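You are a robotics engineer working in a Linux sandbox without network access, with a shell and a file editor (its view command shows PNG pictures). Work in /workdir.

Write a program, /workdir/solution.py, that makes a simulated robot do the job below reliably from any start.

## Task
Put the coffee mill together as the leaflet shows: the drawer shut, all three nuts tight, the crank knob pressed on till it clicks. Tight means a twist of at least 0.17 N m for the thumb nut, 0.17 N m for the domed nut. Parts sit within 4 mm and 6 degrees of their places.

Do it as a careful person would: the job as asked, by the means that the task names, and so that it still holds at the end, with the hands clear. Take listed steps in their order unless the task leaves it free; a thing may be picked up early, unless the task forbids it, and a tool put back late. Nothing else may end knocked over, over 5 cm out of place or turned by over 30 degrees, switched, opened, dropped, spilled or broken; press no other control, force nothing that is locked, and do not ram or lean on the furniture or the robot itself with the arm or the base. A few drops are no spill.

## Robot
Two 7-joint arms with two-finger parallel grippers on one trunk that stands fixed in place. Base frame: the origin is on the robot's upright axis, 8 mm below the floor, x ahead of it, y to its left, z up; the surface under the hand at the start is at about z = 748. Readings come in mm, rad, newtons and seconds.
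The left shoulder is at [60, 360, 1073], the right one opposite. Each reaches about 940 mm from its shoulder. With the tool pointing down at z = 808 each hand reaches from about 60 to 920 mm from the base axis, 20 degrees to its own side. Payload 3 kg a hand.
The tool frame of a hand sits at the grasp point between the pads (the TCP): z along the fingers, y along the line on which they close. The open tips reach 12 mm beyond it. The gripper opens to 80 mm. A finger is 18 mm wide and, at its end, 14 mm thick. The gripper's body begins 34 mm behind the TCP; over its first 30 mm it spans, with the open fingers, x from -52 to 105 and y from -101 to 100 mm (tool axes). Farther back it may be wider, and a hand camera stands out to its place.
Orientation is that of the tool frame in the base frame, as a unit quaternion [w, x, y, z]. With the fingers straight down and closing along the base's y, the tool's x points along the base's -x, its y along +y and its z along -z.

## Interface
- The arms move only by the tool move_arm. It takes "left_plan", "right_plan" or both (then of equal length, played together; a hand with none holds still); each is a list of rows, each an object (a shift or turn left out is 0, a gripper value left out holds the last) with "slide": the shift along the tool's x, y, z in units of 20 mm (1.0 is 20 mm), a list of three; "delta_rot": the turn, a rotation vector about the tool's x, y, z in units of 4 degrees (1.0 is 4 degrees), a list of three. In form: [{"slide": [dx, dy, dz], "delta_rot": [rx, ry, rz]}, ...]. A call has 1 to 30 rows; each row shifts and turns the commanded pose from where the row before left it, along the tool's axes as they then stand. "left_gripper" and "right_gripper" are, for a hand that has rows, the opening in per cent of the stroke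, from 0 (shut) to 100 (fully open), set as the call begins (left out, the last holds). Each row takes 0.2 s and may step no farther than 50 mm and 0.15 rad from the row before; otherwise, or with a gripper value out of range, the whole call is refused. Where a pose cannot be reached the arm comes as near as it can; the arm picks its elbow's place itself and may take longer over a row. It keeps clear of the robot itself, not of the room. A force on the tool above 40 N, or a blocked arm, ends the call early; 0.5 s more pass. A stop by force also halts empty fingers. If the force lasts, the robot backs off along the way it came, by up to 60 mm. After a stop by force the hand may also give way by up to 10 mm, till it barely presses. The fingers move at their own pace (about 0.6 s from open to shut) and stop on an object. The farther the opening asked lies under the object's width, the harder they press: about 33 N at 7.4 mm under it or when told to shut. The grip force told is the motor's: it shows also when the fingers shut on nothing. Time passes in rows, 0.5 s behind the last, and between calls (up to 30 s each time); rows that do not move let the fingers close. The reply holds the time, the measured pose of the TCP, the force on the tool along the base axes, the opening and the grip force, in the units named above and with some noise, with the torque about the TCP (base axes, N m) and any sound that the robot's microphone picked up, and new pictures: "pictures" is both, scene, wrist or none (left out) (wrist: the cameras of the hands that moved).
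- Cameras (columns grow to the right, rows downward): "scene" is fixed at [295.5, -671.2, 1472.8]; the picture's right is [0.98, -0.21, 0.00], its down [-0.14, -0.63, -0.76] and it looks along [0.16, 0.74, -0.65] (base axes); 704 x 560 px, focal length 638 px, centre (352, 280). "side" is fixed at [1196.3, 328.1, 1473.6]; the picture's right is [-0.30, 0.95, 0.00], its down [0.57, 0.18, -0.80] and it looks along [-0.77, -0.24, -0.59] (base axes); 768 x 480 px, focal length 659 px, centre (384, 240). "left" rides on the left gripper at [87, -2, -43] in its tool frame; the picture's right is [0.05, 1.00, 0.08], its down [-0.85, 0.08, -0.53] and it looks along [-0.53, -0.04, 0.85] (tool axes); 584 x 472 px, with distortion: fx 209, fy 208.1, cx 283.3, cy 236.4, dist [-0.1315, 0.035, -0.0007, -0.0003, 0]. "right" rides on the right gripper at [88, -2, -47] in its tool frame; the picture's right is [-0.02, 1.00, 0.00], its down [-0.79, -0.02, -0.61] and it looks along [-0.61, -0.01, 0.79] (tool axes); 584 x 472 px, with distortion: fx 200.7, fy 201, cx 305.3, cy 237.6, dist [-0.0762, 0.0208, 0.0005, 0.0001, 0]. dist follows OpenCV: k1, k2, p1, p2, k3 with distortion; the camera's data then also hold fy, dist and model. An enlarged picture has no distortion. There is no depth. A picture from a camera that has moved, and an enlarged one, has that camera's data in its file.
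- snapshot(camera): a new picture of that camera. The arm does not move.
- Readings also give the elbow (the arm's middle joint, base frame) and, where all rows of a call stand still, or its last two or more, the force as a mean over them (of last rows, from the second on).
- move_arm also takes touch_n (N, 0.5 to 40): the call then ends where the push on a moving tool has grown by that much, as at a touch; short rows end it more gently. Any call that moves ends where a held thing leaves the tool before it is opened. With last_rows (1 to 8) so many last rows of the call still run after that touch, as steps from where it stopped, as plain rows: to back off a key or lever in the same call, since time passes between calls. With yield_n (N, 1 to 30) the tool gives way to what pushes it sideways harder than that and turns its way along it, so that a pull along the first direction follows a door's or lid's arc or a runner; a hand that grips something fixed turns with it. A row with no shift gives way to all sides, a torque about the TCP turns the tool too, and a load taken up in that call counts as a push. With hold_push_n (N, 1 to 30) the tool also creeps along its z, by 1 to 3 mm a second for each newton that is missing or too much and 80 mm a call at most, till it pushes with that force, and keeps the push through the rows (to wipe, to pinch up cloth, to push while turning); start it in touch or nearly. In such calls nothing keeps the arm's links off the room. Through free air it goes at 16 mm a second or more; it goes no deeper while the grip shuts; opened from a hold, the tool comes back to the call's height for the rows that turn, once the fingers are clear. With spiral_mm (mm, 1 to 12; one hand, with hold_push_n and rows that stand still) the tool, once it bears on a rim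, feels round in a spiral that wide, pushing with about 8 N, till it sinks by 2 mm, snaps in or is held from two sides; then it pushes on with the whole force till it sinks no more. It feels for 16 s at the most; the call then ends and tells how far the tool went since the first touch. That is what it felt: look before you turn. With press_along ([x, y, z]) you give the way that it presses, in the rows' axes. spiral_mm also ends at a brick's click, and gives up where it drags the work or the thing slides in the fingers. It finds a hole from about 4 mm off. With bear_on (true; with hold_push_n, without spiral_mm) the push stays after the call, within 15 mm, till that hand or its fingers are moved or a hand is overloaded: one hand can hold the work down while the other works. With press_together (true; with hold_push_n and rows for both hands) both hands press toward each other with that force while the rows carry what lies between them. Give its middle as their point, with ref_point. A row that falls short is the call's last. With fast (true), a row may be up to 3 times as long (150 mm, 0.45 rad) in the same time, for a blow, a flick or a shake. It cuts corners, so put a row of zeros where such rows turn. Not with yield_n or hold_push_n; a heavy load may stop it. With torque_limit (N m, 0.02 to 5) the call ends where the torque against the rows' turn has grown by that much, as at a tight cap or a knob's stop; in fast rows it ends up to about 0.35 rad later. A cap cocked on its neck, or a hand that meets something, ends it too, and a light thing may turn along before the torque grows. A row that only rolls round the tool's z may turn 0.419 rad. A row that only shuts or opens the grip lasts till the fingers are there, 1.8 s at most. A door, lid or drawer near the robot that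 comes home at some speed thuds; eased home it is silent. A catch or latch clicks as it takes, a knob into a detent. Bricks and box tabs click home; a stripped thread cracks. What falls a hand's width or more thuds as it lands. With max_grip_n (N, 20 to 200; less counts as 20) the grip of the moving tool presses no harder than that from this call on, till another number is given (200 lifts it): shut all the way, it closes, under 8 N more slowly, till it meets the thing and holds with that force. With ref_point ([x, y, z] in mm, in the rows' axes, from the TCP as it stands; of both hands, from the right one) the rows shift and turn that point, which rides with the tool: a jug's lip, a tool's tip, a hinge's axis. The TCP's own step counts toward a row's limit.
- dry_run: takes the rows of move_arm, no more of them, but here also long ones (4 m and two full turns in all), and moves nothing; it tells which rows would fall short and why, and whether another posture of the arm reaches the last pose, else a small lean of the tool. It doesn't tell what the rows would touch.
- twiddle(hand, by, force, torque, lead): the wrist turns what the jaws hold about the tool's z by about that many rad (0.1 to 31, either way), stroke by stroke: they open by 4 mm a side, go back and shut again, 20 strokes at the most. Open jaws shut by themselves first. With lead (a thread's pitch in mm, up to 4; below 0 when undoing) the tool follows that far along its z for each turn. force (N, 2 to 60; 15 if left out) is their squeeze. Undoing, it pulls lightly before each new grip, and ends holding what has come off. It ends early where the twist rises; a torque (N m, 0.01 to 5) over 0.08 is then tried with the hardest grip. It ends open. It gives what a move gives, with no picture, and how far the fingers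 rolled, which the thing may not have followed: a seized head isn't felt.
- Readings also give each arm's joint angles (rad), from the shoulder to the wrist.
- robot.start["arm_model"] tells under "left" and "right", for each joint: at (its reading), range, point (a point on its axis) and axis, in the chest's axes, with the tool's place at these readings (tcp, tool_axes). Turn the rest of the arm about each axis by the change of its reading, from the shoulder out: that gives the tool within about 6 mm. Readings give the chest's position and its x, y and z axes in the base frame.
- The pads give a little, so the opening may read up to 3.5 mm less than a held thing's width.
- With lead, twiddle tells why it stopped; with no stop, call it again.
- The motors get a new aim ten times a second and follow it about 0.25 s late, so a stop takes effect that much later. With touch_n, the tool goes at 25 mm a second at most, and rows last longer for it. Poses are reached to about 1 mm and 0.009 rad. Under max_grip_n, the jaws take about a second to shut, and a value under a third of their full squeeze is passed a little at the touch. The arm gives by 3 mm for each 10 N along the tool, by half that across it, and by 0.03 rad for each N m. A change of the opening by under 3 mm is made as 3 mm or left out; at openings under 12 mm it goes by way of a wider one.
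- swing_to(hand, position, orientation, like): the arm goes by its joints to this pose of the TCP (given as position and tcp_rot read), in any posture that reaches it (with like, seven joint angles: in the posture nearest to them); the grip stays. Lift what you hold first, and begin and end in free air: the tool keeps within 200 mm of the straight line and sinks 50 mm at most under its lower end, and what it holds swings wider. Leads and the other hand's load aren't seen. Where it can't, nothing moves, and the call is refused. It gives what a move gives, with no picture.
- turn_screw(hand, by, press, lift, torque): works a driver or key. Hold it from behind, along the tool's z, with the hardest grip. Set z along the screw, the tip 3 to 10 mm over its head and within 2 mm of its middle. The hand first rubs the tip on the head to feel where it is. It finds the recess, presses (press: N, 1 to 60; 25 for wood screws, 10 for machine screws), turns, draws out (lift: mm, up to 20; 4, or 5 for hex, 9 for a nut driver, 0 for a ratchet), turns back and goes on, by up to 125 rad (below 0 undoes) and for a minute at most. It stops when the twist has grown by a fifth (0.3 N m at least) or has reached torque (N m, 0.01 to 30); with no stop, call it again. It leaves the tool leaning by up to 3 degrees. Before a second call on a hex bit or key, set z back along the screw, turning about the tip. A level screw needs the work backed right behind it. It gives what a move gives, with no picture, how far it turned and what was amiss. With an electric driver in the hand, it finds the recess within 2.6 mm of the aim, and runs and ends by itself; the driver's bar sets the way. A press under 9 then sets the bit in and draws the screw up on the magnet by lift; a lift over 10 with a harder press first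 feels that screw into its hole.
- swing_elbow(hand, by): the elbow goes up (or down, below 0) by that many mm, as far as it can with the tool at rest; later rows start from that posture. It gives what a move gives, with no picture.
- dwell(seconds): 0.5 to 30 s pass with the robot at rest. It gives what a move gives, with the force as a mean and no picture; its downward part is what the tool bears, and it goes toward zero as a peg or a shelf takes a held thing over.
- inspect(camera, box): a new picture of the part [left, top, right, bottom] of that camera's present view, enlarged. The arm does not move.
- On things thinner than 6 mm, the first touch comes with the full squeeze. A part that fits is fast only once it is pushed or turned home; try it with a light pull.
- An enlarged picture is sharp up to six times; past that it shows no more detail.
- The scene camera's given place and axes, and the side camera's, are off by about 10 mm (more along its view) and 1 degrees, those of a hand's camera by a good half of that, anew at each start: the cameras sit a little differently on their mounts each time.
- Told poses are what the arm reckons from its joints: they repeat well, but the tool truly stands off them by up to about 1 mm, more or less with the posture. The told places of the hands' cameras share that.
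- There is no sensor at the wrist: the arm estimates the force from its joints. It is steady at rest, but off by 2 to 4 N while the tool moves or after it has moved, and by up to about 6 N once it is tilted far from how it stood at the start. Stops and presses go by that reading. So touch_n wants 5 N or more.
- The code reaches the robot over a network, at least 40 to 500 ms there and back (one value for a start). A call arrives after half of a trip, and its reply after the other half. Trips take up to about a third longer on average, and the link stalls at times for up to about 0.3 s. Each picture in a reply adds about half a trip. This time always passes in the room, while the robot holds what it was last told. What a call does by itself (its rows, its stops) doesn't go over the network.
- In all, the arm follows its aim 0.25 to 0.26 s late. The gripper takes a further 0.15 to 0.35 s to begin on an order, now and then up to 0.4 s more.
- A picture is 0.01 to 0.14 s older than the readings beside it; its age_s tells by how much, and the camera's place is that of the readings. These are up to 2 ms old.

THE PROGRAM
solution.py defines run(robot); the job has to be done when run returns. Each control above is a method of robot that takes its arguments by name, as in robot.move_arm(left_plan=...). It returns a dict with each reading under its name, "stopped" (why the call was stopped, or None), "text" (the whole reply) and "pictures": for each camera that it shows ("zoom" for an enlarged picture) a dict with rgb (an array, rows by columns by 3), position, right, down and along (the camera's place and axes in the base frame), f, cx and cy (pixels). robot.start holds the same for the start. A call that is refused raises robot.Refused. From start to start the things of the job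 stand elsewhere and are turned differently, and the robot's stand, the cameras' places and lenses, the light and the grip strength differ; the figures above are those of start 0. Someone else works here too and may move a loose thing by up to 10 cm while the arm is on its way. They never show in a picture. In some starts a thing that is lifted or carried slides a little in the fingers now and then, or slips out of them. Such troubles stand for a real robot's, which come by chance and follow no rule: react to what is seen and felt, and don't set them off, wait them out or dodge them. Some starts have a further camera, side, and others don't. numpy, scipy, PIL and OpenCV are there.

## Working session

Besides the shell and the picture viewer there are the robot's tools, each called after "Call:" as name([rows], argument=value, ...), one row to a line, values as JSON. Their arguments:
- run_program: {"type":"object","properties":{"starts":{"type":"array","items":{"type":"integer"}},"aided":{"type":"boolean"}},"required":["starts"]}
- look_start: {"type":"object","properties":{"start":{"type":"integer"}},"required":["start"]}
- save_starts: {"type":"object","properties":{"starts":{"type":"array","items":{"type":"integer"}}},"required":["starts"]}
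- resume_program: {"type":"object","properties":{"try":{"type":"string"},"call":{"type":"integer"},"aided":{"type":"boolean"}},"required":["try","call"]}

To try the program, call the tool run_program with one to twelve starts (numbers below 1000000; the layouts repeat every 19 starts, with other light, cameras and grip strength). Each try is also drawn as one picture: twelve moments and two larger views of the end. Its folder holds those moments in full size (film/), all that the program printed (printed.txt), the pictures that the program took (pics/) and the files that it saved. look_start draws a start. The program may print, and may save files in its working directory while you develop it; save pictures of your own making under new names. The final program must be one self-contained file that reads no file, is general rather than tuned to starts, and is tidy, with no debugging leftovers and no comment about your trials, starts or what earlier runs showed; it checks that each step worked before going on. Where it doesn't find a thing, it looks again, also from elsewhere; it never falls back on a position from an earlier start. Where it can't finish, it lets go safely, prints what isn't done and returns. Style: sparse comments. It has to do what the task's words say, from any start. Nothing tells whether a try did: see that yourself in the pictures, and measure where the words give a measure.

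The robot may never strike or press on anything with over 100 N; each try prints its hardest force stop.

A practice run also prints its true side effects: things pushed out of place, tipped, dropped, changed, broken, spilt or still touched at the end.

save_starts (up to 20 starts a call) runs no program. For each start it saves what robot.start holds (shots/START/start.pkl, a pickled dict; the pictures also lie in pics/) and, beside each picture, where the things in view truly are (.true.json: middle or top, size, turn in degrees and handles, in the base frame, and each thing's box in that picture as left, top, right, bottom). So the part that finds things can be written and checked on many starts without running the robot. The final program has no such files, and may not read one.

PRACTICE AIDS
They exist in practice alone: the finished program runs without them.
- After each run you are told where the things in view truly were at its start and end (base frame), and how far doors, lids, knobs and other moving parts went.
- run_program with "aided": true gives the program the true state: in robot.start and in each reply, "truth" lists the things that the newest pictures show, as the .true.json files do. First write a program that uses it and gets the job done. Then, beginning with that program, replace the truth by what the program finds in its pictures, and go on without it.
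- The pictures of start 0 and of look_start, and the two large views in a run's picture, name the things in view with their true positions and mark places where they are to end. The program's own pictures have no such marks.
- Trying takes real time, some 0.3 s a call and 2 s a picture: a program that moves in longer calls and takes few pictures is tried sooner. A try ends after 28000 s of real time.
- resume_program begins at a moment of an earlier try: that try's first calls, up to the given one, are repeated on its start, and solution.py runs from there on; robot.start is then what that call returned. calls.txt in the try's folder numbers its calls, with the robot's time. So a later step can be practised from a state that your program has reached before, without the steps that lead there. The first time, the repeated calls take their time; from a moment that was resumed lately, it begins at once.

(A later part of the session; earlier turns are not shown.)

```bash
cd /workdir && cat src/f_hands.py
```

```text
# ---------------------------------------------------------------- taking and putting down

def pair(picks, places):
    """The cheapest way to take a thing and put it down with one arm and grip."""
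    ways = [(a, b) for b in places for a in picks if a.arm is b.arm and a.grip is b.grip]
    return min(ways, key=lambda way: way[0].cost + way[1].cost, default=None)


def cheapest(holds, count=None):
    return sorted(holds, key=lambda hold: hold.cost)[:count]


def short_of(fitting, way):
    """The part's pose on the case when it has that far still to go."""
    return pose(way * (-EY if fitting.kind == 'drawer' else EZ)) @ fitting.seat


class Handler(Survey):
    def in_sight(self, arm, thing):
        return hidden(thing.cloud()[::3], (arm.T @ arm.camera)[:3, 3], self.solids(thing.middle, thing)).mean() < 0.6

    def take(self, thing, hold, lift=25.0):
        arm, G = hold.arm, hold.grip.G
        if arm.load is thing:
            return
        print('take', thing.kind, arm.side, round(hold.cost, 1), 'lean', round(angle(-(hold.T @ G)[:3, 2], EZ)), 'open', round(hold.opening - hold.grip.width), now())  #DEV
        thing.T, views = hold.T, []
        over = max(thing.cloud()[:, 2].max() - (thing.T @ G)[2, 3] + TIP + 6, 14)
        self.travel(arm, shift(z=60) @ drawn_back(thing.T @ G, over), hold.opening)
        for margin in (14, 6):
            if self.in_sight(arm, thing):
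                views.append(arm.look(thing.corners(margin)))
                if not self.recognise(thing, views[-1:], 0.05 * len(views) + (0.2 if thing.guesses else thing.leeway)):
                    raise Trouble(f'the {thing.kind} is not where it was', thing)
                if not thing.near(hold.T):
                    raise Trouble(f'the {thing.kind} lies otherwise than it seemed to')
                thing.T = self.refit(thing, views, [1, 1, 0.5 * (len(views) - 1), 0, 0, 1], 1.2)[0]
            arm.move(drawn_back(thing.T @ G, over), 12)
        floor = min(thing.cloud()[:, 2].min(), self.table + 1) + 1.3
        T = shift(z=max(floor - box_floors(hand_boxes(hold.opening), thing.T @ G).min(), 0)) @ thing.T @ G
        course = between(arm.aim, drawn_back(T, 4), 3) + between(drawn_back(T, 4), T, 1)
        if not arm.follow(course, touch_n=12) and arm.miss(T)[0] > 2:
            arm.bumps.append(T)
            raise Trouble(f'the fingers met something by the {thing.kind}', thing)
        arm.home_in(T, tries=2)
        arm.fingers(0)
        print('  width', arm.width, round(hold.grip.width, 1), arm.squeeze, 'z', round(thing.cloud()[:, 2].min() - self.table, 1))  #DEV
        if abs(arm.width - hold.grip.width) > 2.5 or arm.width < 0.5:
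            raise Trouble(f'the fingers missed the {thing.kind}', thing)
        arm.load, arm.grip, arm.hold, arm.bias = thing, hold.grip, inv(arm.T) @ thing.T, np.eye(4)
        self.patience = 0.0
        if np.ptp(thing.mesh.V, axis=0).max() < 45:
            self.gauge_hold(arm)
        arm.move(shift(z=lift) @ arm.aim, 6)
        if thing.kind == 'drawer' and box_gap(thing.mesh.box(), thing.T, self.case.cloud()) < 10:
            arm.move(pose(20 * unit((thing.middle - self.case.middle) * [1, 1, 0])) @ arm.aim, 6)

    def fit_load(self, arm, view, slip=np.eye(4)):
        rolls, sway = ((0, -4, 4), 2.0) if arm.load.kind == 'hopper' else ((0,), 0.3)
        starts = [arm.T @ slip @ turn(EX, roll) @ arm.hold @ inv(arm.bias) for roll in rolls]
        return best_fit(self.refit(arm.load, [view], (0.8, 0.5, 0.6, sway, 3, 2), 3, T, arm.T) for T in starts)

    def gauge_hold(self, arm):
        """Finds what one view of a small load is off by, while the table still bears it."""
        thing = arm.load
        view = arm.look(thing.corners(6))
        thing.T = self.refit(thing, [view], [1, 1, 0, 0, 0, 2], 2)[0]
        arm.hold = inv(arm.T) @ thing.T
        arm.bias = inv(self.fit_load(arm, view)[0]) @ thing.T
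        print('  bias', ps(arm.bias))  #DEV

    def check_hold(self, arm):
        """Finds how the load sits in the fingers."""
        thing = arm.load
        thing.T = arm.T @ arm.hold
        view = arm.look(thing.corners(6))
        T, quality = self.fit_load(arm, view)
        if quality < SURE_FIT:
            within_pads = np.clip(TIP - 2 - apply(arm.hold, thing.mesh.V)[:, 2].min(), 5, 25)
            slips = [shift(z=z) @ turn(EY, pitch) for z in np.arange(0, within_pads, 4) for pitch in (-24, -10, -4, 0, 4, 10, 24)]
            T, quality = clearly_better(best_fit(self.fit_load(arm, view, slip) for slip in slips), (T, quality))
        print('  inhand', ps(inv(thing.T) @ T @ arm.bias), round(quality, 2), arm.width, 'vs grip', ps(inv(arm.T) @ T @ arm.bias @ arm.grip.G))  #DEV
        if quality < MILL_FIT or not arm.holds_load():
            raise Trouble(f'the {thing.kind} has slipped', thing)
        thing.T = T @ arm.bias
        arm.hold = inv(arm.T) @ thing.T
        if angle(arm.hold[:3, 2], inv(arm.grip.G)[:3, 2]) > 9:
            arm.grip = Grip(inv(arm.hold), arm.grip.width, 0.0, False)
            raise Trouble(f'the {thing.kind} has turned in the fingers')

    def let_go(self, arm, opening):
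        arm.load.T, arm.load = arm.T @ arm.hold, None
        arm.fingers(opening)
        arm.aim = arm.T
        arm.move(drawn_back(arm.T, 35), 8)

    def set_down(self, hold):
        arm, thing = hold.arm, hold.arm.load
        T = hold.T @ inv(arm.hold)
        arm.touch(shift(z=4) @ T, step=4) or arm.touch(shift(z=-2.5) @ T)
        height = arm.T[2, 3] - T[2, 3]
        print('  set down', ps(inv(hold.T) @ arm.T @ arm.hold))  #DEV
        if height > 5 and thing is not self.case:
            raise Trouble(f'something lies where the {thing.kind} was to go')
        self.let_go(arm, hold.opening)
        thing.T, thing.guesses = hold.T, []

    def carry(self, thing, pick, place):
        print('carry', thing.kind, 'to', ps(place.T))  #DEV
        arm = place.arm
        self.take(thing, pick)
        self.travel(arm, shift(z=32) @ place.T @ inv(arm.hold))
        if thing in self.lost:
            arm.touch(shift(z=-4) @ place.T @ inv(arm.hold), step=2)
            self.let_go(arm, place.opening)
            return
        self.check_hold(arm)
        arm.move(shift(z=18) @ place.T @ inv(arm.hold))
        self.set_down(place)
        if all(abs(angle(place.T[:3, 2], EZ) - angle(lie[:3, 2], EZ)) > 2 for lie in self.lies(thing)[0]):
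            self.find_again(thing)

    def claimed(self, site, points, margin):
        """Which points are in the way of the case as it goes to the site, and which in the drawer's way there."""
        def within(T, a, y0, y1):
            x, y, _ = apply(inv(T), points).T / self.scale
            return (np.abs(x) < a + margin) & (y > y0 - margin) & (y < y1 + margin)

        swept = np.zeros(len(points), bool)
        if not self.case.near(site):
            for T in between(self.case.T, site, 30, 0.3):
                swept |= within(T, 74, -66, 66)
        return swept, within(site, 47, -200, 0) | within(site, 118, -310, -70) & (points[:, 2] > self.table + 62)

    def pushers(self, site, cloud, margin=10):
        """The arms that can push the drawer shut."""
        tools = [shift(z=z) @ site @ self.sized(short_of(LEAFLET[0], way) @ AT_DRAWER_KNOB)
                 for way, z in ((66 + margin, 38), (60 + margin, 0), (-margin / 2, 0))]
        arms = [arm for arm in self.arms if all(arm.strain(T) < np.inf and self.reaches(arm, T)
                                                and min(box_gap(*box, cloud) for box in arm.bulk(T, 0)) > margin for T in tools)]
        return sorted(arms, key=lambda arm: arm.strain(tools[1]) + arm.miss(tools[0])[0] / 300)

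    def grown(self, site, count=None):
        """Points on the mill as it will stand at the site with so many of its parts, and on all that stays."""
        parts = [apply(site @ self.sized(f.seat), self.meshes[f.kind].cloud()) for f in LEAFLET[:count]]
        gone = [t for t in self.loose() if t.kind != 'spindle' or len(parts) >= 2]
        return np.vstack([apply(site, self.case.mesh.cloud()), *parts, self.cloud(*self.mill(), *gone)])

    def picks(self, thing):
        held = [Hold(0.0, arm, arm.grip, thing.T, 0.0) for arm in self.arms if arm.load is thing]
        return held or cheapest(self.holds(thing, thing.T))

    def places(self, thing, fitting, site, cloud=None):
        """The holds from which the thing can be fitted."""
        exact = [grip for grip in self.grips[thing.kind] if grip.exact]
        goal, entry = (site @ self.sized(short_of(fitting, way)) for way in (fitting.release, fitting.depth + 10))
        for hold in self.holds(thing, goal, exact, cloud=cloud):
            if self.reaches(hold.arm, entry @ inv(goal) @ hold.T @ hold.grip.G):
                yield hold

    def in_the_way(self, thing, points, margin):
        swept, before = self.claimed(self.site, points, margin)
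        return swept if thing.kind == 'drawer' or self.closed else swept | before

    def spots(self, thing, cloud, *teams):
        """Free places on the table that an arm of each team reaches, the handiest first."""
        grid = np.mgrid[WORKSPACE[0]:WORKSPACE[1]:12, WORKSPACE[2]:WORKSPACE[3]:12].reshape(2, -1).T.astype(float)
        size = np.ptp(thing.mesh.V, axis=0)[:2].min() / 2 + thing.size / 20
        free = cKDTree(cloud[:, :2]).query(grid)[0] - size
        tall = cKDTree(cloud[cloud[:, 2] > self.table + 55, :2]).query(grid)[0]
        cost = 80 / np.clip(free, 1, 60) + 300 / np.clip(tall, 1, 130) + norm(grid - thing.middle[:2], axis=1) / 300
        for arms in teams:
            cost += np.min([((norm(grid - arm.shoulder[:2], axis=1) - 550) / 190) ** 8 for arm in arms], 0)
        for p in thing.barred:
            cost += np.maximum(230 - norm(grid - p[:2], axis=1), 0) / 10
        usable = (free > 8) & ~self.in_the_way(thing, np.c_[grid, 0 * free], size + 20)
        found = []
        for p in grid[usable][np.argsort(cost[usable])]:
            if cv2.pointPolygonTest(self.ground, p, True) > 30 + 40 * thing.tipped() and all(norm(p - other) > 45 for other in found):
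                found.append(p)
        return found[:16]

    def overturn(self, thing, picks):
        """A way to turn a tipped thing as far toward upright as a hand can, for it to fall on from there."""
        cloud = self.cloud(thing)
        spots = {arm: self.spots(thing, cloud, [arm])[:3] for arm in self.arms}
        ways = [(max(slant(pick.grip) - lean, 0), pick) for pick in picks for lean in (15, 25, 35, 45, 50)]
        if thing.kind == 'drawer':
            ways = [(max(tilt, 90 * (tilt > 35)), pick) for tilt, pick in ways]  # by way of standing on its end
        for tilt, pick in sorted(ways, key=lambda way: way[0] + way[1].cost):
            lie = self.resting(thing, turn(unit(np.cross(EZ, pick.grip.G[:3, 2])), tilt))
            lies = [shift(*spot) @ turn(EZ, yaw) @ lie for spot in spots[pick.arm] for yaw in range(0, 360, 45)]
            places = cheapest(hold for T in lies if box_gap(thing.mesh.box(), T, cloud) > 6
                              for hold in self.holds(thing, T, [pick.grip], [pick.arm], cloud))
            if places:
                return pick, places[0]
        raise Trouble(f'found no way to turn the {thing.kind} over')

    def pokes(self, thing, way, level, cloud):
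        """Ways to set the shut fingertips, from that level up, behind the thing: (arm, the tool's pose), the best first."""
        points = thing.cloud()
        points = points[points[:, 2] > self.table + level - 3]
        first = points.mean(0) + way * ((points - points.mean(0)) @ way).min()
        axes = shift(*first[:2], self.table + level) @ turn(EZ, np.degrees(np.arctan2(way[1], way[0])))
        fingers, options = np.vstack([block(*box).V for box in hand_boxes(0)[:10]]), []
        for lean in np.vstack([0 * EX, circle(0.25, 0, 8), circle(0.5, 0, 12), circle(0.75, 0, 16)]):
            for yaw in range(0, 360, 30):
                tool = tool_pose((0, 0, 0), yaw, lean)
                x, y, z = apply(tool, fingers).T
                low = z - z.min() < max(np.ptp(points[:, 2]) - 3, 8)
                T = axes @ shift(-x[low].max(), -y[low].mean(), -z.min()) @ tool
                options += [(arm.strain(T) + 6 * (yaw % 90 > 0) + 8 * abs(T[2, 1]), arm, T) for arm in self.arms]
        return ((arm, T) for _, arm, T in sorted(options, key=lambda option: option[0])
                if self.passes(arm, [pose(d) @ T for d in (0 * way, -6 * way, 30 * EZ - 6 * way)], cloud))

    def passes(self, arm, tools, cloud):
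        return all(arm.strain(T) < np.inf and self.room(arm, T, 0, cloud) > 2 and self.comes_down(arm, T, 0, cloud) for T in tools)

    def push(self, thing, arm, T, course):
        """Moves the fingertips from T, where they meet the thing, by the shifts of the course."""
        print('push', thing.kind, arm.side, ps(thing.T), 'tool', ps(T @ DOWN), course[-1], now())  #DEV
        back = -6 * unit(course[0] * [1, 1, 0])
        tools = [pose(d) @ T for d in (back + 30 * EZ, back, *course)]
        self.travel(arm, tools[0], 0)
        if not arm.follow([P for A, B in zip(tools, tools[1:]) for P in between(A, B, 4)], touch_n=20 if thing is self.case else 10):
            arm.bumps.append(arm.T)
        move = shift(*(arm.T - T)[:2, 3])
        for moved in self.mill() if thing is self.case else [thing]:
            moved.T = move @ moved.T
        arm.go([pose(back / 2 + z * EZ) @ arm.aim for z in range(0, 41, 8)])
        self.find_again(thing)

    def topple(self, thing):
        """Pushes over a thing that stands on an edge; tells whether a hand could get at it."""
        height, cloud = thing.cloud()[:, 2].max() - self.table, self.cloud(thing)
        way = unit((0.1 * thing.T[:3, 1] - thing.T[:3, 2]) * [1, 1, 0])
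        course = [ahead * way + 0.1 * height * EZ for ahead in (0.5 * height, min(1.5 * height, 55))]
        for arm, T in self.pokes(thing, way, height - 7, cloud):
            if self.passes(arm, [pose(d) @ T for d in course], cloud):
                self.push(thing, arm, T, course)
                return True
        return False

    def openness(self, p, cloud):
        """In how many ways an upright hand can stand over p."""
        tools = [tool_pose((*p[:2], self.table + 15), yaw) for yaw in range(0, 360, 30)]
        return sum(arm.strain(T) < 8 and self.room(arm, T, 45, cloud[::3]) > 4 for T in tools for arm in self.arms)

    def shove(self, thing, least):
        """Pushes a thing to a place with at least that much openness; tells whether there was a way."""
        cloud, level = self.cloud(thing), np.clip(thing.middle[2] - self.table - 4, 2, 8)
        points, tree, moves = thing.cloud()[::5, :2], cKDTree(cloud[cloud[:, 2] < self.table + 100, :2]), []
        for way in circle(1, 0, 16) @ self.case.T[:3, :3].T:
            pokes = islice(self.pokes(thing, way, level, cloud), 20)
            for d in np.outer(range(20, 161, 20), way):
                gap = tree.query(points + d[:2])[0].mean()
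                if (gap < min(tree.query(points)[0].mean() - 1.5, thing.size / 2)
                        or cv2.pointPolygonTest(self.ground, (thing.middle + d)[:2], True) < -20):
                    break
                pokes = [(arm, T) for arm, T in pokes if self.passes(arm, [pose(d) @ T], cloud)]
                if not pokes:
                    break
                (arm, T), openness = pokes[0], min(self.openness(thing.middle + d, cloud), 7)
                if openness >= least:
                    moves.append((abs(norm(d) - 60) / 10 + arm.strain(T) - min(gap, 50) / 2 - 8 * openness, arm, T, [d]))
        if moves:
            self.push(thing, *min(moves, key=lambda move: move[0])[1:])
        return bool(moves)

    def detour(self, thing, picks, places):
        """A way to put the thing where it can be taken with a grip that suits its place."""
        if thing.tipped() or thing.kind not in ('knob', 'spindle') and all(slant(h.grip) > 50 for h in picks):
            return self.overturn(thing, picks)
        later = np.vstack([self.cloud(thing, *self.mill()), self.grown(self.site)])
        cloud = np.vstack([later, self.case.cloud()])
        lying = thing.kind in ('knob', 'spindle') and all(slant(h.grip) > 38 for h in picks)
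        places = [h for h in places if not lying or slant(h.grip) > 38]
        lie, yaws = self.lies(thing)[0][lying], range(0, 360 if lying else 360 // len(thing.turns()), 30)
        picks, places = ([h for arm in self.arms for h in cheapest((h for h in holds if h.arm is arm), 4)]
                         for holds in (picks, places))
        for spot in self.spots(thing, cloud, {h.arm for h in picks}, {h.arm for h in places}) if picks and places else []:
            ways = []
            for T in (shift(*spot) @ turn(EZ, yaw) @ lie for yaw in yaws):
                points = apply(T, thing.mesh.cloud())
                if (box_gap(thing.mesh.box(), T, cloud) > 9 and not self.in_the_way(thing, points, 17).any()
                        and (thing.kind != 'spindle' or self.closed or self.pushers(self.site, points))):
                    then = pair([h for b in places for h in self.holds(thing, T, [b.grip], [b.arm], later)], places)
                    first = then and pair(picks, [h for a in picks for h in self.holds(thing, T, [a.grip], [a.arm])])
                    ways += [first + then] if first else []
            if ways:
                return min(ways, key=lambda way: sum(h.cost for h in way))[:2]
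        raise Trouble(f'found no way to take the {thing.kind}')

    def put_aside(self, thing, picks):
        fitting = next(f for f in LEAFLET if f.kind == thing.kind)
        places = self.places(thing, fitting, self.site, self.grown(self.site, LEAFLET.index(fitting)))
        self.carry(thing, *self.detour(thing, picks, list(places)))

    def unload(self, but=None):
        for arm in self.arms:
            if arm.load and arm.load is not but:
                self.put_aside(arm.load, self.picks(arm.load))

    def uncover(self, thing):
        """Clears away what lies on the thing or keeps the fingers from it; gives the ways to take it."""
        picks, tree = self.picks(thing), cKDTree(thing.cloud()[:, :2])
        others = [(tree.query(t.cloud()[:, :2])[0], t) for t in self.loose() if t is not thing]
        others.sort(key=lambda o: (o[1].kind == 'spindle', o[0].min()))
        wanted = cheapest(self.holds(thing, thing.T, cloud=self.cloud(*self.loose())), 1) if not picks else []
        for gaps, other in others if not any(arm.load for arm in self.arms) else []:
            lies_on = (gaps < 2.5).mean() > 0.05 and other.middle[2] > thing.middle[2]
            bars = not picks and any(self.finger_room(h.arm, h.T @ h.grip.G, h.grip.width, other.cloud())[0] < 3 for h in wanted)
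            holds = (lies_on or bars) and self.picks(other)
            if holds:
                other.barred += (thing.middle,)
                self.put_aside(other, holds)
                picks = self.picks(thing)
        return picks
```

```bash
cd /workdir && cat src/g_site.py src/i_job.py; cat dev/steps.py; cat dev/exp2.py
```

```text
# ---------------------------------------------------------------- making room

class Planner(Handler):
    def post(self, site, bearing, out=0.0):
        """The tool's pose where its shut fingers stand in the crank's way."""
        return pose(site[:3, 3]) @ turn(EZ, bearing) @ self.sized(shift(88 + out, 0, 184)) @ turn(EY, 45) @ DOWN @ turn(EZ, 180)

    def teams(self, site, crank_yaw):
        """Ways for one arm to turn the domed nut while the other stops the crank, as (cost, arm, the other's bearing)."""
        nut = apply(site, [0, 0, 200 * self.scale])
        for arm in self.arms:
            other = self.other(arm)
            for aside in np.arange(-45, 31, 7.5):
                bearing = other.bearing(nut) + 180 + aside * other.sign
                tools = [(arm, tool_pose(nut + z * EZ, bearing + yaw)) for z, yaw in ((0, -45), (0, 45), (90, 0))]
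                tools += [(other, self.post(site, bearing, out)) for out in (0, 70)]
                cost = sum(a.strain(T) for a, T in tools) / 3 + abs(aside + 25) / 20
                if cost < np.inf and abs(wrap(bearing - crank_yaw)) > 25 and all(a.posture(T) is not None for a, T in tools):
                    folded_wrist = max(abs(other.posture(self.post(site, bearing))[4]) - 1.4, 0)
                    yield cost + 4 * folded_wrist, arm, bearing

    def boxed_in(self, thing, site):
        """Whether the mill, at the site or a little nearer, will keep the hands from the thing when its turn comes."""
        count = max(k for k, f in enumerate(LEAFLET) if f.kind == thing.kind)
        nearer = pose(6 * unit((thing.middle - site[:3, 3]) * [1, 1, 0]) + 2 * EZ) @ site
        return not any(self.holds(thing, thing.T, cloud=self.grown(nearer, count)))

    def suits(self, site, staying):
        return (self.pushers(site, staying) and any(self.teams(site, yaw_of(site)))
                and all(any(self.places(self.part(f.kind), f, site, self.grown(site, k))) for k, f in enumerate(LEAFLET))
                and (site is self.case.T or self.case_hold(site)))

    def case_hold(self, site):
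        """The best hold in which the case can be slid to the site."""
        cloud = self.cloud(self.case, *(t for t in self.loose() if t.kind != 'spindle'))
        holds = []
        for hold in self.holds(self.case, self.case.T, cloud=cloud):
            tools = [T @ hold.grip.G for T in between(self.case.T, site, 30, 0.25)]
            cost = hold.cost + max(map(hold.arm.strain, tools))
            if cost < np.inf and all(self.room(hold.arm, T, hold.opening, cloud) > 14 and self.reaches(hold.arm, T) for T in tools):
                holds.append(hold._replace(cost=cost))
        return min(holds, key=lambda hold: hold.cost, default=None)

    def sites(self, strict):
        """Poses of the case in which the mill might be built, those with the least shifting about first."""
        things = [t for t in self.things if t not in self.mill()]
        clouds = [t.cloud()[::len(t.cloud()) // (600 if t.kind == 'leaflet' else 120) + 1] for t in things]
        points, owner = np.vstack(clouds), np.repeat(np.arange(len(things)), list(map(len, clouds)))
        kinds = np.array([t.kind for t in things])
        stuck = [t for t in self.loose() if not any(self.holds(t, t.T, cloud=self.grown(self.case.T, 2 * (t.kind == 'spindle'))))
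                 and any(self.holds(t, t.T, cloud=self.cloud(*self.mill(), *self.loose())))]
        movable = [t in self.loose() and t not in stuck for t in things]
        bother = np.where(movable, 1.0 + 8 * (kinds == 'spindle') + (kinds == 'drawer'), 100.0)
        shoulders = np.array([arm.shoulder[:2] for arm in self.arms])
        in_reach = np.array([norm(shoulders - t.middle[:2], axis=1) < 800 for t in things])
        direct = [hold for hold in self.picks(self.part('drawer')) if hold.grip.exact]
        entry, sites = self.sized(short_of(LEAFLET[0], 110)), []
        for x, y, yaw in np.mgrid[-160:161:20, -160:161:20, -165:166:15].reshape(3, -1).T:
            site = shift(x, y) @ self.case.T @ turn(EZ, yaw) if x or y or yaw else self.case.T
            spans = norm(shoulders - site[:2, 3], axis=1)
            swept, before = self.claimed(site, points, 13)
            moved = ~in_reach[:, spans < 750].any(1) & movable
            moved[owner[swept | before & (kinds[owner] != 'drawer')]] = True
            moved[kinds == 'drawer'] |= all(hold.arm.strain(site @ entry @ hold.grip.G) == np.inf for hold in direct)
            cost = bother[moved].sum() + ((spans.min() - 540) / 170) ** 8
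            cost += (site is not self.case.T) * (1.2 + np.hypot(x, y) / 150 + abs(yaw) / 150)
            if cost < 100 and (x == y == 0 or cv2.pointPolygonTest(self.ground, site[:2, 3], True) > 80):
                sites.append((cost, site, ~moved & (kinds != 'drawer')))
        given = []
        for cost, site, stays in sorted(sites, key=lambda s: s[0]):
            if (all(norm(apply(site - T, self.case.mesh.corners()), axis=1).max() > 35 for T in given)
                    and not any(self.boxed_in(t, site) for t in stuck if strict) and self.suits(site, points[stays[owner]])):
                print('site', round(cost, 1), ps(site), 'from', ps(self.case.T))  #DEV
                given.append(site)
                yield site

    def choose_site(self):
        tried = []
        for strict in (True, False):
            for site in islice(self.sites(strict), 6):
                tried.append((Rehearsal(self).steps_done(site), site))
                if tried[-1][0] == len(LEAFLET):
                    return site
        if not tried:
            raise Trouble('found no room to build the mill in')
        return max(tried, key=lambda t: t[0])[1]

    def slide_case(self, site, hold):
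        self.unload()
        self.take(self.case, hold, 9)
        start = self.case.T
        hold.arm.go([shift(z=9) @ T @ inv(hold.arm.hold) for T in between(start, site, 7, 0.06)])
        self.set_down(hold._replace(T=site))
        self.case.T = start
        self.shift_mill(site)
        self.find_again(self.case)
        if not self.case.near(site):
            raise Trouble('the case is not yet where it was to go')

    def move_in(self, site, slide=None):
        """Puts aside what is in the way or could not be reached later, and slides the case to its site."""
        self.goal = site
        for thing in sorted(self.loose(), key=lambda t: -t.middle[2]):
            if self.in_the_way(thing, thing.cloud(), 11).any() or self.boxed_in(thing, site) and self.picks(thing):
                self.put_aside(thing, self.get_at(thing))
        if slide:
            slide()
        self.goal, self.roomy = None, True

    def make_room(self):
        site = self.choose_site()
        self.move_in(site, None if site is self.case.T else partial(self.slide_case, site, self.case_hold(site)))

    def clear_round(self):
        self.move_in(self.case.T)

    def shunt(self):
        """Pushes the half-built mill to where it keeps the hands from none of the parts; tells whether there was a way."""
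        around, fixed = self.cloud(*self.mill()), self.cloud(*self.mill(), *self.loose())
        for ahead in range(40, 221, 30):
            for way in circle(1, 0, 4) @ self.case.T[:3, :3].T:
                site, course = pose(ahead * way) @ self.case.T, np.outer(range(10, ahead + 11, 20), way)
                if (cv2.pointPolygonTest(self.ground, site[:2, 3], True) < 50 or self.claimed(site, fixed, 15)[0].any()
                        or not any(self.teams(site, yaw_of(site))) or Rehearsal(self).steps_done(site) < len(LEAFLET)):
                    continue
                for arm, T in self.pokes(self.case, way, CASE_TOP * self.scale - 12, self.cloud(self.case)):
                    if self.passes(arm, [pose(d) @ T for d in course], around):
                        self.move_in(site, partial(self.push, self.case, arm, T, course))
                        return True
        return False

    def dislodge(self, thing):
        return self.shove(thing, 3) or thing.middle[2] < self.table + 60 and self.shunt() or self.shove(thing, 0)

    def get_at(self, thing):
        """Does what it takes for the fingers to get round the thing; gives the ways to take it."""
        self.unload(thing)
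        for _ in range(4):
            if thing.tipped() and thing.kind in ('drawer', 'bridge', 'lid') and not self.picks(thing) and self.topple(thing):
                continue
            picks = self.uncover(thing)
            if picks:
                return picks
            if not self.dislodge(thing):
                break
        raise Trouble(f'found no way to get at the {thing.kind}', thing)

    def next_part(self, fitting):
        loads = [arm.load for arm in self.arms]
        return max((t for t in self.loose() if t.kind == fitting.kind), key=lambda t: (t in loads, t.middle[2] > self.table + 90))

    def fetch(self, thing, fitting):
        """Takes the thing with a grip from which it can be fitted."""
        for _ in range(6):
            picks, places = self.get_at(thing), list(self.places(thing, fitting, self.case.T))
            way = pair(picks, places)
            if way:
                self.take(thing, way[0])
                return way[1]
            self.carry(thing, *self.detour(thing, picks, places))
        raise Trouble(f'found no way to take the {thing.kind}')


class Rehearsal(Planner):
    """Goes through the job on a copy of the model, with the robot at rest."""

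    def __init__(self, planner):
        vars(self).update(vars(planner))
        self.things, self.arms = list(map(copy, self.things)), list(map(copy, self.arms))
        self.case = self.part('case')
        for arm in self.arms:
            arm.load = None

    def take(self, thing, hold, lift=0.0):
        pass

    def carry(self, thing, pick, place):
        tipped, thing.T = thing.tipped(), place.T
        if tipped:
            self.topple(thing)

    def topple(self, thing):
        thing.T = shift(*thing.middle[:2]) @ self.lies(thing)[0][0]
        return True

    def dislodge(self, thing):
        return False

    def steps_done(self, site):
        try:
            self.move_in(site, partial(self.shift_mill, site))
            for fitting in LEAFLET[len(self.mill()) - 1:]:
                thing, self.closed = self.next_part(fitting), fitting.kind != 'drawer'
                self.fetch(thing, fitting)
                thing.T, thing.seated = self.on_case(fitting.seat), True
        except Trouble as trouble:  #DEV
            print('  rehearsal:', trouble)  #DEV
        except Trouble:
            pass
        return len(self.mill()) - 1


# ---------------------------------------------------------------- the job

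class Job(Fitter):
    def free_hands(self):
        """Notes loads that are gone, and takes empty hands off whatever they are on."""
        for arm in self.arms:
            arm.rows([STILL] * 2)
            arm.aim = arm.T
            if arm.load and not arm.holds_load():
                thing, arm.load = arm.load, None
                if thing is not self.case:
                    thing.T = shift(*arm.T[:2, 3]) @ self.resting(thing, np.eye(4))
                self.lost.append(thing)
            if not arm.load and arm.squeeze > 5 and arm.width > 2:
                arm.fingers(arm.width + 7)
            if arm.load and arm.load is self.case:
                T = arm.T @ arm.hold
                self.set_down(Hold(0.0, arm, arm.grip, shift(*T[:2, 3], self.table) @ turn(EZ, yaw_of(T)), arm.width + 7))
                self.lost.append(self.case)
            elif arm.T[2, 3] < self.table + 290:
                arm.touch(arm.drawn_in(drawn_back(arm.T, 30)), 12, 4)
                arm.touch(arm.drawn_in(shift(z=50) @ arm.aim), 12, 5)
            if arm.tangled():
                p = (*arm.T[:2, 3], self.table + 380)
                arm.follow(between(arm.aim, pose(p, arm.aim), 15))
                arm.swing(arm.drawn_in(tool_pose(p, arm.easy_yaw(p)), 50))

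    def recover(self):
        self.free_hands()
        while self.lost:
            thing = self.lost[0]
            if any(arm.load is thing for arm in self.arms):
                self.put_aside(thing, self.picks(thing))
            before = thing.T
            self.find_again(thing)
            thing.leeway = min(thing.leeway + 0.06, 0.15) if thing.near(before, 3) else 0.0
            self.lost = [t for t in self.lost if t is not thing]

    def insist(self, step, *args):
        for attempt in range(10):
            try:
                if attempt:
                    self.recover()
                return step(*args)
            except Exception as trouble:
                print(f'{trouble}; trying again')
                on_trouble(self, trouble)  #DEV
                self.lost += getattr(trouble, 'things', ())
                last = trouble
        raise Trouble(str(last))

    def fit_part(self, fitting):
        thing = self.mount(fitting)
        finish = {'drawer': self.shut, 'thumb nut': self.tighten, 'domed nut': self.tighten, 'knob': self.press}
        if fitting.kind in finish:
            save(self, (15 - len(self.mill()) + 1, thing))  #DEV
            try:
                finish[fitting.kind](thing, fitting)
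            except Exception as trouble:
                print(traceback.format_exc() if not isinstance(trouble, Trouble) else '>'.join(f.name for f in traceback.extract_tb(trouble.__traceback__)))  #DEV
                thing.seated, thing.guesses = False, list(inv(self.case.T) @ self.halts(fitting))
                raise Trouble(str(trouble), self.case, thing)

    def assemble(self, undone):
        while undone:
            if undone[0].kind in ('ring', 'crank'):
                self.insist(self.clear_round)
            self.insist(self.fit_part, undone[0])
            if undone[0].kind in ('domed nut', 'knob'):
                self.insist(self.point_crank)
            undone.pop(0)
            save(self, (len(undone), None))  #DEV

    def lay_down(self, arm):
        """Lowers the load, however it is held, onto a free place and lets it go."""
        for x, y in self.spots(arm.load, self.cloud(arm.load), [arm])[:1]:
            p = (x, y, self.table + arm.load.size + 30)
            self.travel(arm, tool_pose(p, arm.easy_yaw(p)))
        arm.touch(shift(z=self.table + TIP - arm.T[2, 3]) @ arm.T, step=4)
        self.let_go(arm, arm.width + 7)

    def withdraw(self):
        self.free_hands()
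        try:
            self.unload()
        except Trouble:
            for arm in self.arms:
                if arm.load:
                    self.lay_down(arm)
        self.park()


def run(robot):
    job, undone = Job(robot), list(LEAFLET)
    try:
        job.insist(job.survey)
        job.insist(job.make_room)
        job.assemble(undone)
        print('The mill is put together.')
    except Trouble as trouble:
        print(f'Gave up: {trouble}. Not done: {", ".join(f.kind for f in undone)}.')
    try:
        job.insist(job.withdraw)
    except Trouble as trouble:
        print(f'The hands are not clear: {trouble}.')
if robot.start['t']<1170: B.part('sleeve'); B.recover()
else: B.shove=lambda *a: False
B.assemble(LEAFLET[9:10]); B.withdraw(); print('DONE',now())

import traceback, json, io
class Counted:
    def __init__(s,r,n=0): s.r=r; s.n=n; s.start=r.start; s.Refused=r.Refused; TR['robot']=s
    def __getattr__(s,k):
        f=getattr(s.r,k)
        def g(**a):
            s.n+=1; return f(**a)
        return g
def save(B,tag=''):
    ix=lambda t: None if t is None else B.things.index(t)
    if isinstance(tag,tuple): tag=(tag[0],ix(tag[1]))
    pickle.dump(dict(things=[(t.kind,None if t.kind in B.meshes else (t.mesh.V,t.mesh.F),t.T,t.seated) for t in B.things],table=B.table,scale=B.scale,ground=B.ground,roomy=B.roomy,
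      at=[(a.told,a.q,a.elbow,a.width) for a in B.arms],arms=[dict(drift=a.drift,offset=a.offset,mount=a.mount,hold=a.hold,bias=a.bias,lens=a.lens,bracket=a.bracket,load=ix(a.load),grip=a.load and next((k for k,g in enumerate(B.grips[a.load.kind]) if g is a.grip),tuple(a.grip))) for a in B.arms],
      middle=B.middle,model=B.robot.start['arm_model'],n=B.robot.n,tag=tag),open(f'state_{B.robot.n}.pkl','wb'))
    print('== saved',B.robot.n,tag,now())
def load(cls,robot,path):
    S=pickle.load(open(path,'rb')); robot.start['arm_model']=S['model']; robot.n=S['n']
    robot.start['pictures']={k:a['lens'] for k,a in zip(('left','right'),S['arms'])}
    B=cls(robot); B.table=S['table']; B.set_scale(S['scale']); B.ground=S['ground']; B.roomy=S.get('roomy',True); B.middle=S['middle']
    for k,m,T,se in S['things']:
        t=Thing(k,B.meshes[k] if m is None else Mesh(*m),T); t.seated=se; B.things.append(t)
    B.case=B.part('case'); B.closed=B.part('drawer').seated and S['tag']!=(14,B.things.index(B.part('drawer')))
    for a,d in zip(B.arms,S['arms']):
        a.__dict__.update(d); a.aim=a.T
        if a.load is not None: a.load=B.things[a.load]; a.grip=Grip(*a.grip) if isinstance(a.grip,tuple) else B.grips[a.load.kind][a.grip]
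    return B,S['tag']
NAME={'case':'mill case','drawer':'grounds drawer','ring':'burr ring','spindle':'burr spindle','hopper':'bean hopper','bridge':'bridge bar','lid':'half lid','sleeve':'spacer sleeve','crank':'crank arm','knob':'crank knob'}
def true(k,B=None,thing=None):
    L=[t for t in TR.get('last') or [] if t['name']==NAME.get(k,k)]
    if not L: return ''
    if thing is None: return f"T:{k[:3]} yaw {L[0]['yaw']:.0f}"
    t=min(L,key=lambda t:norm(t['centre']-thing.middle)); return f"T: d{t['centre']-thing.middle} yaw {wrap(t['yaw']-yaw_of(B.case.T)):.0f} tilt {t['tilt']}"
def on_trouble(B,e):
    tb=traceback.extract_tb(e.__traceback__); print('!! TROUBLE',now(),'>'.join(f.name for f in tb[1:]),'' if isinstance(e,Trouble) else f'BUG {e!r} line {tb[-1].lineno}')
    TR['troubles']=TR.get('troubles',0)+1
    if B.ground is not None: save(B,(14-len(B.mill())+1,None))
    if TR['troubles']>=TR.get('most',6): raise SystemError('too many troubles')
def run(robot):
    global print
    import builtins; LOG=open('log.txt','w'); print=lambda *a: builtins.print(*a,file=LOG,flush=True)
    robot=Counted(robot); C={'T0':robot.start['t']}; exec(CONFIG,C); TR['most']=C.get('MOST',6); TR['draw']=C.get('DRAW',True)
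    try:
        if robot.start['t']>0: B,tag=load(Job,robot,'/workdir/runs/'+C['RES']+'.pkl')
        else:
            B=Job(robot); TR['draw']=False; B.insist(B.survey); tag='survey'; save(B,tag); TR['draw']=C.get('DRAW',True)
        if tag=='survey' and C.get('EXEC'): tag=(14,None)
        if tag=='survey': B.insist(B.make_room); tag=(14,None); save(B,tag)
        undone=LEAFLET[14-tag[0]:C.get('UPTO',14)]
        if tag[1] is not None:
            real=B.mount
            def once(f): B.mount=real; return B.things[tag[1]]
            B.mount=once
        if C.get('EXEC'): exec(open('/workdir/dev/steps.py').read(),{**globals(),**locals()})
        else: B.assemble(undone); B.withdraw(); print('DONE',now())
    except (Exception) as e: print('FAILED',now(),traceback.format_exc()[-900:])
```

```bash
cd /workdir && ls runs | tail -8; grep -n "swing refused\|swung\|TROUBLE" runs/062_start143/log.txt | cut -c1-600; cat src/e_bench.py
```

```text
061_start144
061_start145
061_start146
061_start147
061_start148
061_start149
062_start143
063_start148
6:!! TROUBLE t=234 n=108 fit_part>mount>put_on>fetch>carry>travel>fly>cross>go 
10:  swing refused it found no way there; nothing moved [-2.58 -0.11  2.74  2.42 -2.04 -0.58  0.38] [ 0.54 -0.36 -0.    2.32  0.    1.17 -0.79] 0.3333333333333333
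14:!! TROUBLE t=242 n=115 fit_part>mount>put_on>fetch>carry>travel>fly>cross>go 
19:  swing refused it found no way there; nothing moved [-2.54 -0.05  2.72  2.41 -2.13 -0.57  0.5 ] [ 0.55 -0.37 -0.    2.34 -0.    1.18 -0.79] 0.3333333333333333
23:!! TROUBLE t=249 n=122 fit_part>mount>put_on>fetch>carry>travel>fly>cross>go 
28:  swing refused it found no way there; nothing moved [-2.51 -0.01  2.71  2.41 -2.2  -0.57  0.59] [ 0.56 -0.39 -0.    2.35 -0.    1.18 -0.79] 0.3333333333333333
32:!! TROUBLE t=256 n=129 fit_part>mount>put_on>fetch>carry>travel>fly>cross>go 
36:  swing refused it found no way there; nothing moved [-1.63  0.27  2.04  2.28 -2.86 -0.57  1.35] [ 0.57 -0.42 -0.    2.38 -0.    1.18 -0.79] 0.3333333333333333
42:!! TROUBLE t=277 n=143 fit_part>mount>put_on>fetch>carry>find_again>vantage>travel>fly>cross>go 
47:  swung left [-0.78  0.66  1.07  2.07 -2.84 -0.58  1.51] [-0.55 -0.23  0.77  2.75 -1.05 -0.42  0.04] [  77.   303.1 1393.9] [111.05  44.72] t=285 n=148
48:  swung left [-0.78  0.66  1.07  2.07 -2.84 -0.58  1.51] [ 0.44 -0.35  0.15  2.59 -0.89  0.64  0.09] [  25.1  362.9 1398.2] [55.39 40.07] t=287 n=149
49:  swung left [-0.78  0.66  1.07  2.07 -2.84 -0.58  1.51] [ 0.51 -0.26 -0.01  2.23 -0.01  1.18 -0.78] [  60.   361.1 1400. ] [1.13 0.36] t=289 n=150
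59:!! TROUBLE t=322 n=157 fit_part>mount>put_on>fetch>carry>take 
63:  swung right [ 0.38 -0.34 -0.09  2.28  0.31  1.11 -0.55] [ 0.   -0.77 -0.    2.57  0.    1.34 -0.  ] [-102.  -360.1 1356.9] [0.87 0.26] t=337 n=163
73:  swung left [ 0.58  0.2  -0.13  1.63 -0.23  2.04 -0.27] [-0.7  -0.77  0.    2.57  0.    1.34 -0.7 ] [ -63.1  255.9 1357. ] [0.52 0.28] t=376 n=183
101:  swung right [ 0.63 -0.42 -0.28  2.35 -0.24  1.02 -0.41] [ 0.   -0.77 -0.    2.57  0.    1.34  0.  ] [ -99.9 -360.  1358.1] [0.67 0.26] t=497 n=254


# ---------------------------------------------------------------- what stands where

class Thing:
    def __init__(self, kind, mesh, T):
        self.kind, self.mesh, self.T = kind, mesh, T
        self.seated = False
        self.guesses = []  # where on the case it may have come to rest
        self.barred = ()  # places from which it has kept a hand
        self.leeway = 0.0  # grows each time that it is missed and then found in the same place

    @property
    def solid(self):
        return self.mesh, self.T

    @property
    def middle(self):
        return self.corners().mean(0)

    @property
    def size(self):
        return norm(np.ptp(self.mesh.V, axis=0))

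    def corners(self, margin=0.0):
        return apply(self.T, self.mesh.corners(margin))

    def cloud(self):
        return apply(self.T, self.mesh.cloud())

    def encloses(self, points):
        p = apply(inv(self.T), points)
        return ((p > self.mesh.V.min(0) - 0.5) & (p < self.mesh.V.max(0) + 0.5)).all(1)

    def near(self, T, within=12.0):
        return norm(apply(self.T - T, self.mesh.corners()), axis=1).max() < within

    def tipped(self):
        return self.kind != 'spindle' and angle(self.T[:3, 2], EZ) > (130 if self.kind == 'knob' else 40)

    def turns(self):
        n = TURNS.get(self.kind, ROUND)
        return [turn(EZ, 360 * k / n) for k in range(n)]


def box_gap(boxes, T, points, most=30.0):
    """The least distance of the points from boxes that stand at T."""
    lo, hi = boxes[:, ::2], boxes[:, 1::2]
    p = (points - T[:3, 3]) @ T[:3, :3]
    p = p[((p > lo.min(0) - most) & (p < hi.max(0) + most)).all(1)]
    for a, b in zip(lo, hi):
        near = p[(p[:, 2] > a[2] - most) & (p[:, 2] < b[2] + most)]
        if len(near):
            most = min(most, norm(np.maximum(np.maximum(a - near, near - b), 0), axis=1).min())
    return most


def box_floors(boxes, T):
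    return T[2, 3] + np.minimum(boxes[:, ::2] * T[2, :3], boxes[:, 1::2] * T[2, :3]).sum(1)


# T: the part's pose, turned the way round that suits the grip; opening: of the fingers as they come or go
Hold = namedtuple('Hold', 'cost arm grip T opening')


class Bench:
    """The things on the table, and the ways for a hand to get at them."""

    def __init__(self, robot):
        self.robot = robot
        self.arms = [Arm(robot, 'left'), Arm(robot, 'right')]
        self.table, self.middle, self.things, self.lost = 742.0, 110.0, [], []
        self.case = self.goal = self.ground = None
        self.roomy = self.closed = False
        self.posts = []  # the bearings from which a hand has set out to stop the crank
        self.patience = 0.0  # with a poor likeness; grows with each search of the whole table that finds nothing
        self.set_scale(1.0)

    @property
    def site(self):
        return self.case.T if self.goal is None else self.goal

    def set_scale(self, scale):
        self.scale, self.grips = scale, part_grips(scale)
        self.meshes = {kind: mesh.scaled(scale) for kind, mesh in part_meshes().items()}
        for thing in self.things:
            thing.mesh = self.meshes.get(thing.kind, thing.mesh)

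    def sized(self, T):
        return pose(T[:3, 3] * self.scale, T)

    def on_case(self, T):
        return self.case.T @ self.sized(T)

    def part(self, kind):
        return next(t for t in self.things if t.kind == kind)

    def loose(self):
        return [t for t in self.things if t.kind in self.grips and t not in self.mill()]

    def mill(self):
        return [self.case, *(t for t in self.things if t.seated)]

    def mill_mesh(self):
        return sum((t.mesh.moved(inv(self.case.T) @ t.T) for t in self.mill()[1:]), self.case.mesh)

    def shift_mill(self, T):
        move = T @ inv(self.case.T)
        for thing in self.mill():
            thing.T = move @ thing.T

    def cloud(self, *but):
        return np.vstack([np.zeros((0, 3))] + [t.cloud() for t in self.things if t not in but])

    def solids(self, near, *but):
        return [t.solid for t in self.things if t not in but and norm(t.middle - near) < 220]

    def room(self, arm, T, opening, cloud):
        """The gap between the arm, with its tool at T, and all else; the fingertips may come right down to the table."""
        gap, bulk = 30.0, arm.bulk(T, opening)
        for points in (cloud[::19], cloud):
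            for boxes, at in bulk:
                floors = box_floors(boxes, at) - self.table
                tips = (boxes[:, 4] > -13) & (floors > 0.3)
                gap = box_gap(boxes, at, points, min(gap, floors[~tips].min()))
                if gap <= 0:
                    return gap
        return gap

    def other(self, arm):
        return self.arms[arm is self.arms[0]]

    def berth(self, arm, p):
        """Where a hand waits while the other works at p; None if there is no such place near the table."""
        bearings = np.radians(np.arange(0, 61, 10)) * arm.sign
        places = arm.shoulder + np.c_[320 * np.cos(bearings), 320 * np.sin(bearings), 0 * bearings + 70]
        places = places[(np.abs(places[:, 1] - self.middle) < 660) | (bearings == 0)]
        gaps = np.minimum(norm((places - p)[:, :2], axis=1), 420)
        return tool_pose(places[gaps.argmax()], 0) if gaps.max() > 320 else None

    def reaches(self, arm, T):
        return self.berth(self.other(arm), T[:3, 3]) is not None and arm.posture(T) is not None

    def holds(self, thing, T, grips=None, arms=None, cloud=None):
        """For each arm and grip, the best way to have the hand on the thing when it stands at T."""
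        cloud = self.cloud(thing) if cloud is None else cloud
        cloud = cloud[norm((cloud - T[:3, 3])[:, :2], axis=1) < 420]
        poses = [T @ S for S in thing.turns()]
        for grip in grips or (pinches(thing.kind, self.scale) if thing.tipped() else self.grips[thing.kind]):
            tools = np.array(poses) @ grip.G
            downward = np.flatnonzero((tools[:, 2, 2] < -0.6) & (np.abs(tools[:, 2, 1]) < 0.7))
            for arm in arms or self.arms:
                best = None
                for strain, k in sorted((arm.strain(tools[k]) + 6 * abs(tools[k, 2, 1]), k) for k in downward):
                    if strain + grip.cost + 1 >= (best.cost if best else np.inf):
                        break
                    gap, spare = self.finger_room(arm, tools[k], grip.width, cloud)
                    cost = strain + grip.cost + 12 / np.clip(gap, 0.1, 12) + 14 / spare - 1
                    if gap > 2 and (not best or cost < best.cost) and self.comes_down(arm, tools[k], grip.width + spare, cloud):
                        best = Hold(cost, arm, grip, poses[k], grip.width + spare)
                if best:
                    yield best

    def comes_down(self, arm, tool, opening, cloud):
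        """Whether the hand can come straight down to the tool's pose, past what overhangs."""
        boxes, above = hand_boxes(opening), drawn_back(tool, 20)
        high = cloud[cloud[:, 2] > max(self.table + 130, above[2, 3])]
        return (all(box_gap(boxes, shift(z=h) @ above, high, 6) > 5 for h in range(15, 190, 15))
                and all(self.reaches(arm, shift(z=h) @ tool) for h in (0, 110)))

    def finger_room(self, arm, tool, width, cloud):
        """The gap round the hand on its way to a grip, and how much wider than the grip the fingers may be."""
        for spare in (14.0, 7.0):
            low = self.room(arm, tool, width + spare, cloud)
            gap = min(self.room(arm, drawn_back(tool, h), width + spare, cloud) for h in (4, 25)) if low > 0.8 else 0.0
            if gap > 4.5:
                break
        return gap, spare

    def travel(self, arm, T, opening=None):
        other = self.other(arm)
        berth = self.berth(other, T[:3, 3])
        if berth is None:
            raise Trouble('the hands would come too near each other')
        aside = other.sign * (other.T[1, 3] - berth[1, 3]) > -10 and norm((other.T[:3, 3] - other.shoulder)[:2]) < 345
        if not aside or other.T[2, 3] < berth[2, 3] - 10:
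            self.fly(other, berth)
        self.fly(arm, T, opening)

    def fly(self, arm, T, opening=None):
        """Goes to T. Near the shoulder it goes by the joints, or the elbow would swing out to the side."""
        def inside(P):
            return norm((P[:3, 3] - arm.shoulder)[:2]) < 470

        if inside(T) and T[2, 3] > self.table + 340:
            above = shift(z=T[2, 3] - arm.T[2, 3]) @ arm.T
            self.cross(arm, next(filter(inside, [*arm.arc(above, T, 20), T])), opening)
            if np.abs(arm.q[[2, 4]]).max() > 0.2 and arm.swing(T):
                return
        self.cross(arm, T, opening)
        if T[2, 3] > self.table + 200:
            arm.raise_elbow()
        if T[2, 3] > self.table + 340 and arm.tangled():
            arm.swing(T)

    def cross(self, arm, T, opening):
        """Up, across above everything in the way, and down to T."""
        cloud = self.cloud(arm.load)
        width = max(arm.width, opening or 0)
        load, pace = (arm.load.mesh.box(), 0.55) if arm.load else (None, 1.0)

        def gap(P):
            hand = min(self.room(arm, P, width, cloud), box_gap(hand_boxes(0)[:10], P, cloud), P[2, 3] - TIP - self.table)
            if not arm.load:
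                return hand
            return min(hand, box_gap(load, P @ arm.hold, cloud), box_floors(load, P @ arm.hold)[0] - self.table + 8)

        start = arm.aim = arm.T
        for height in np.arange(min(start[2, 3], T[2, 3], self.table + 460), self.table + 480, 20):
            a, b = (arm.drawn_in(shift(z=height - P[2, 3]) @ P) if height > P[2, 3] else P for P in (start, T))
            across = arm.arc(a, b, 36 * pace)
            if all(gap(P) > 20 for P in [a, b, *across]):
                break
        rise = [*between(start, a, 25 * pace), a] if a is not start else []
        sink = [b, *between(b, T, 18)] if b is not T else []
        arm.go(rise + across + sink, grip=opening)

    def park(self):
        for arm in sorted(self.arms, key=lambda arm: arm.T[2, 3]):
            berth = self.berth(arm, self.other(arm).shoulder)
            if arm.miss(berth)[0] > 10:
                self.fly(arm, berth)

    def refit(self, thing, views, prior, reach, T=None, axes=None):
        T = thing.T if T is None else T
        return fit(thing.mesh, T, views, prior, reach, self.solids(apply(T, thing.mesh.corners().mean(0)), thing), axes)
```

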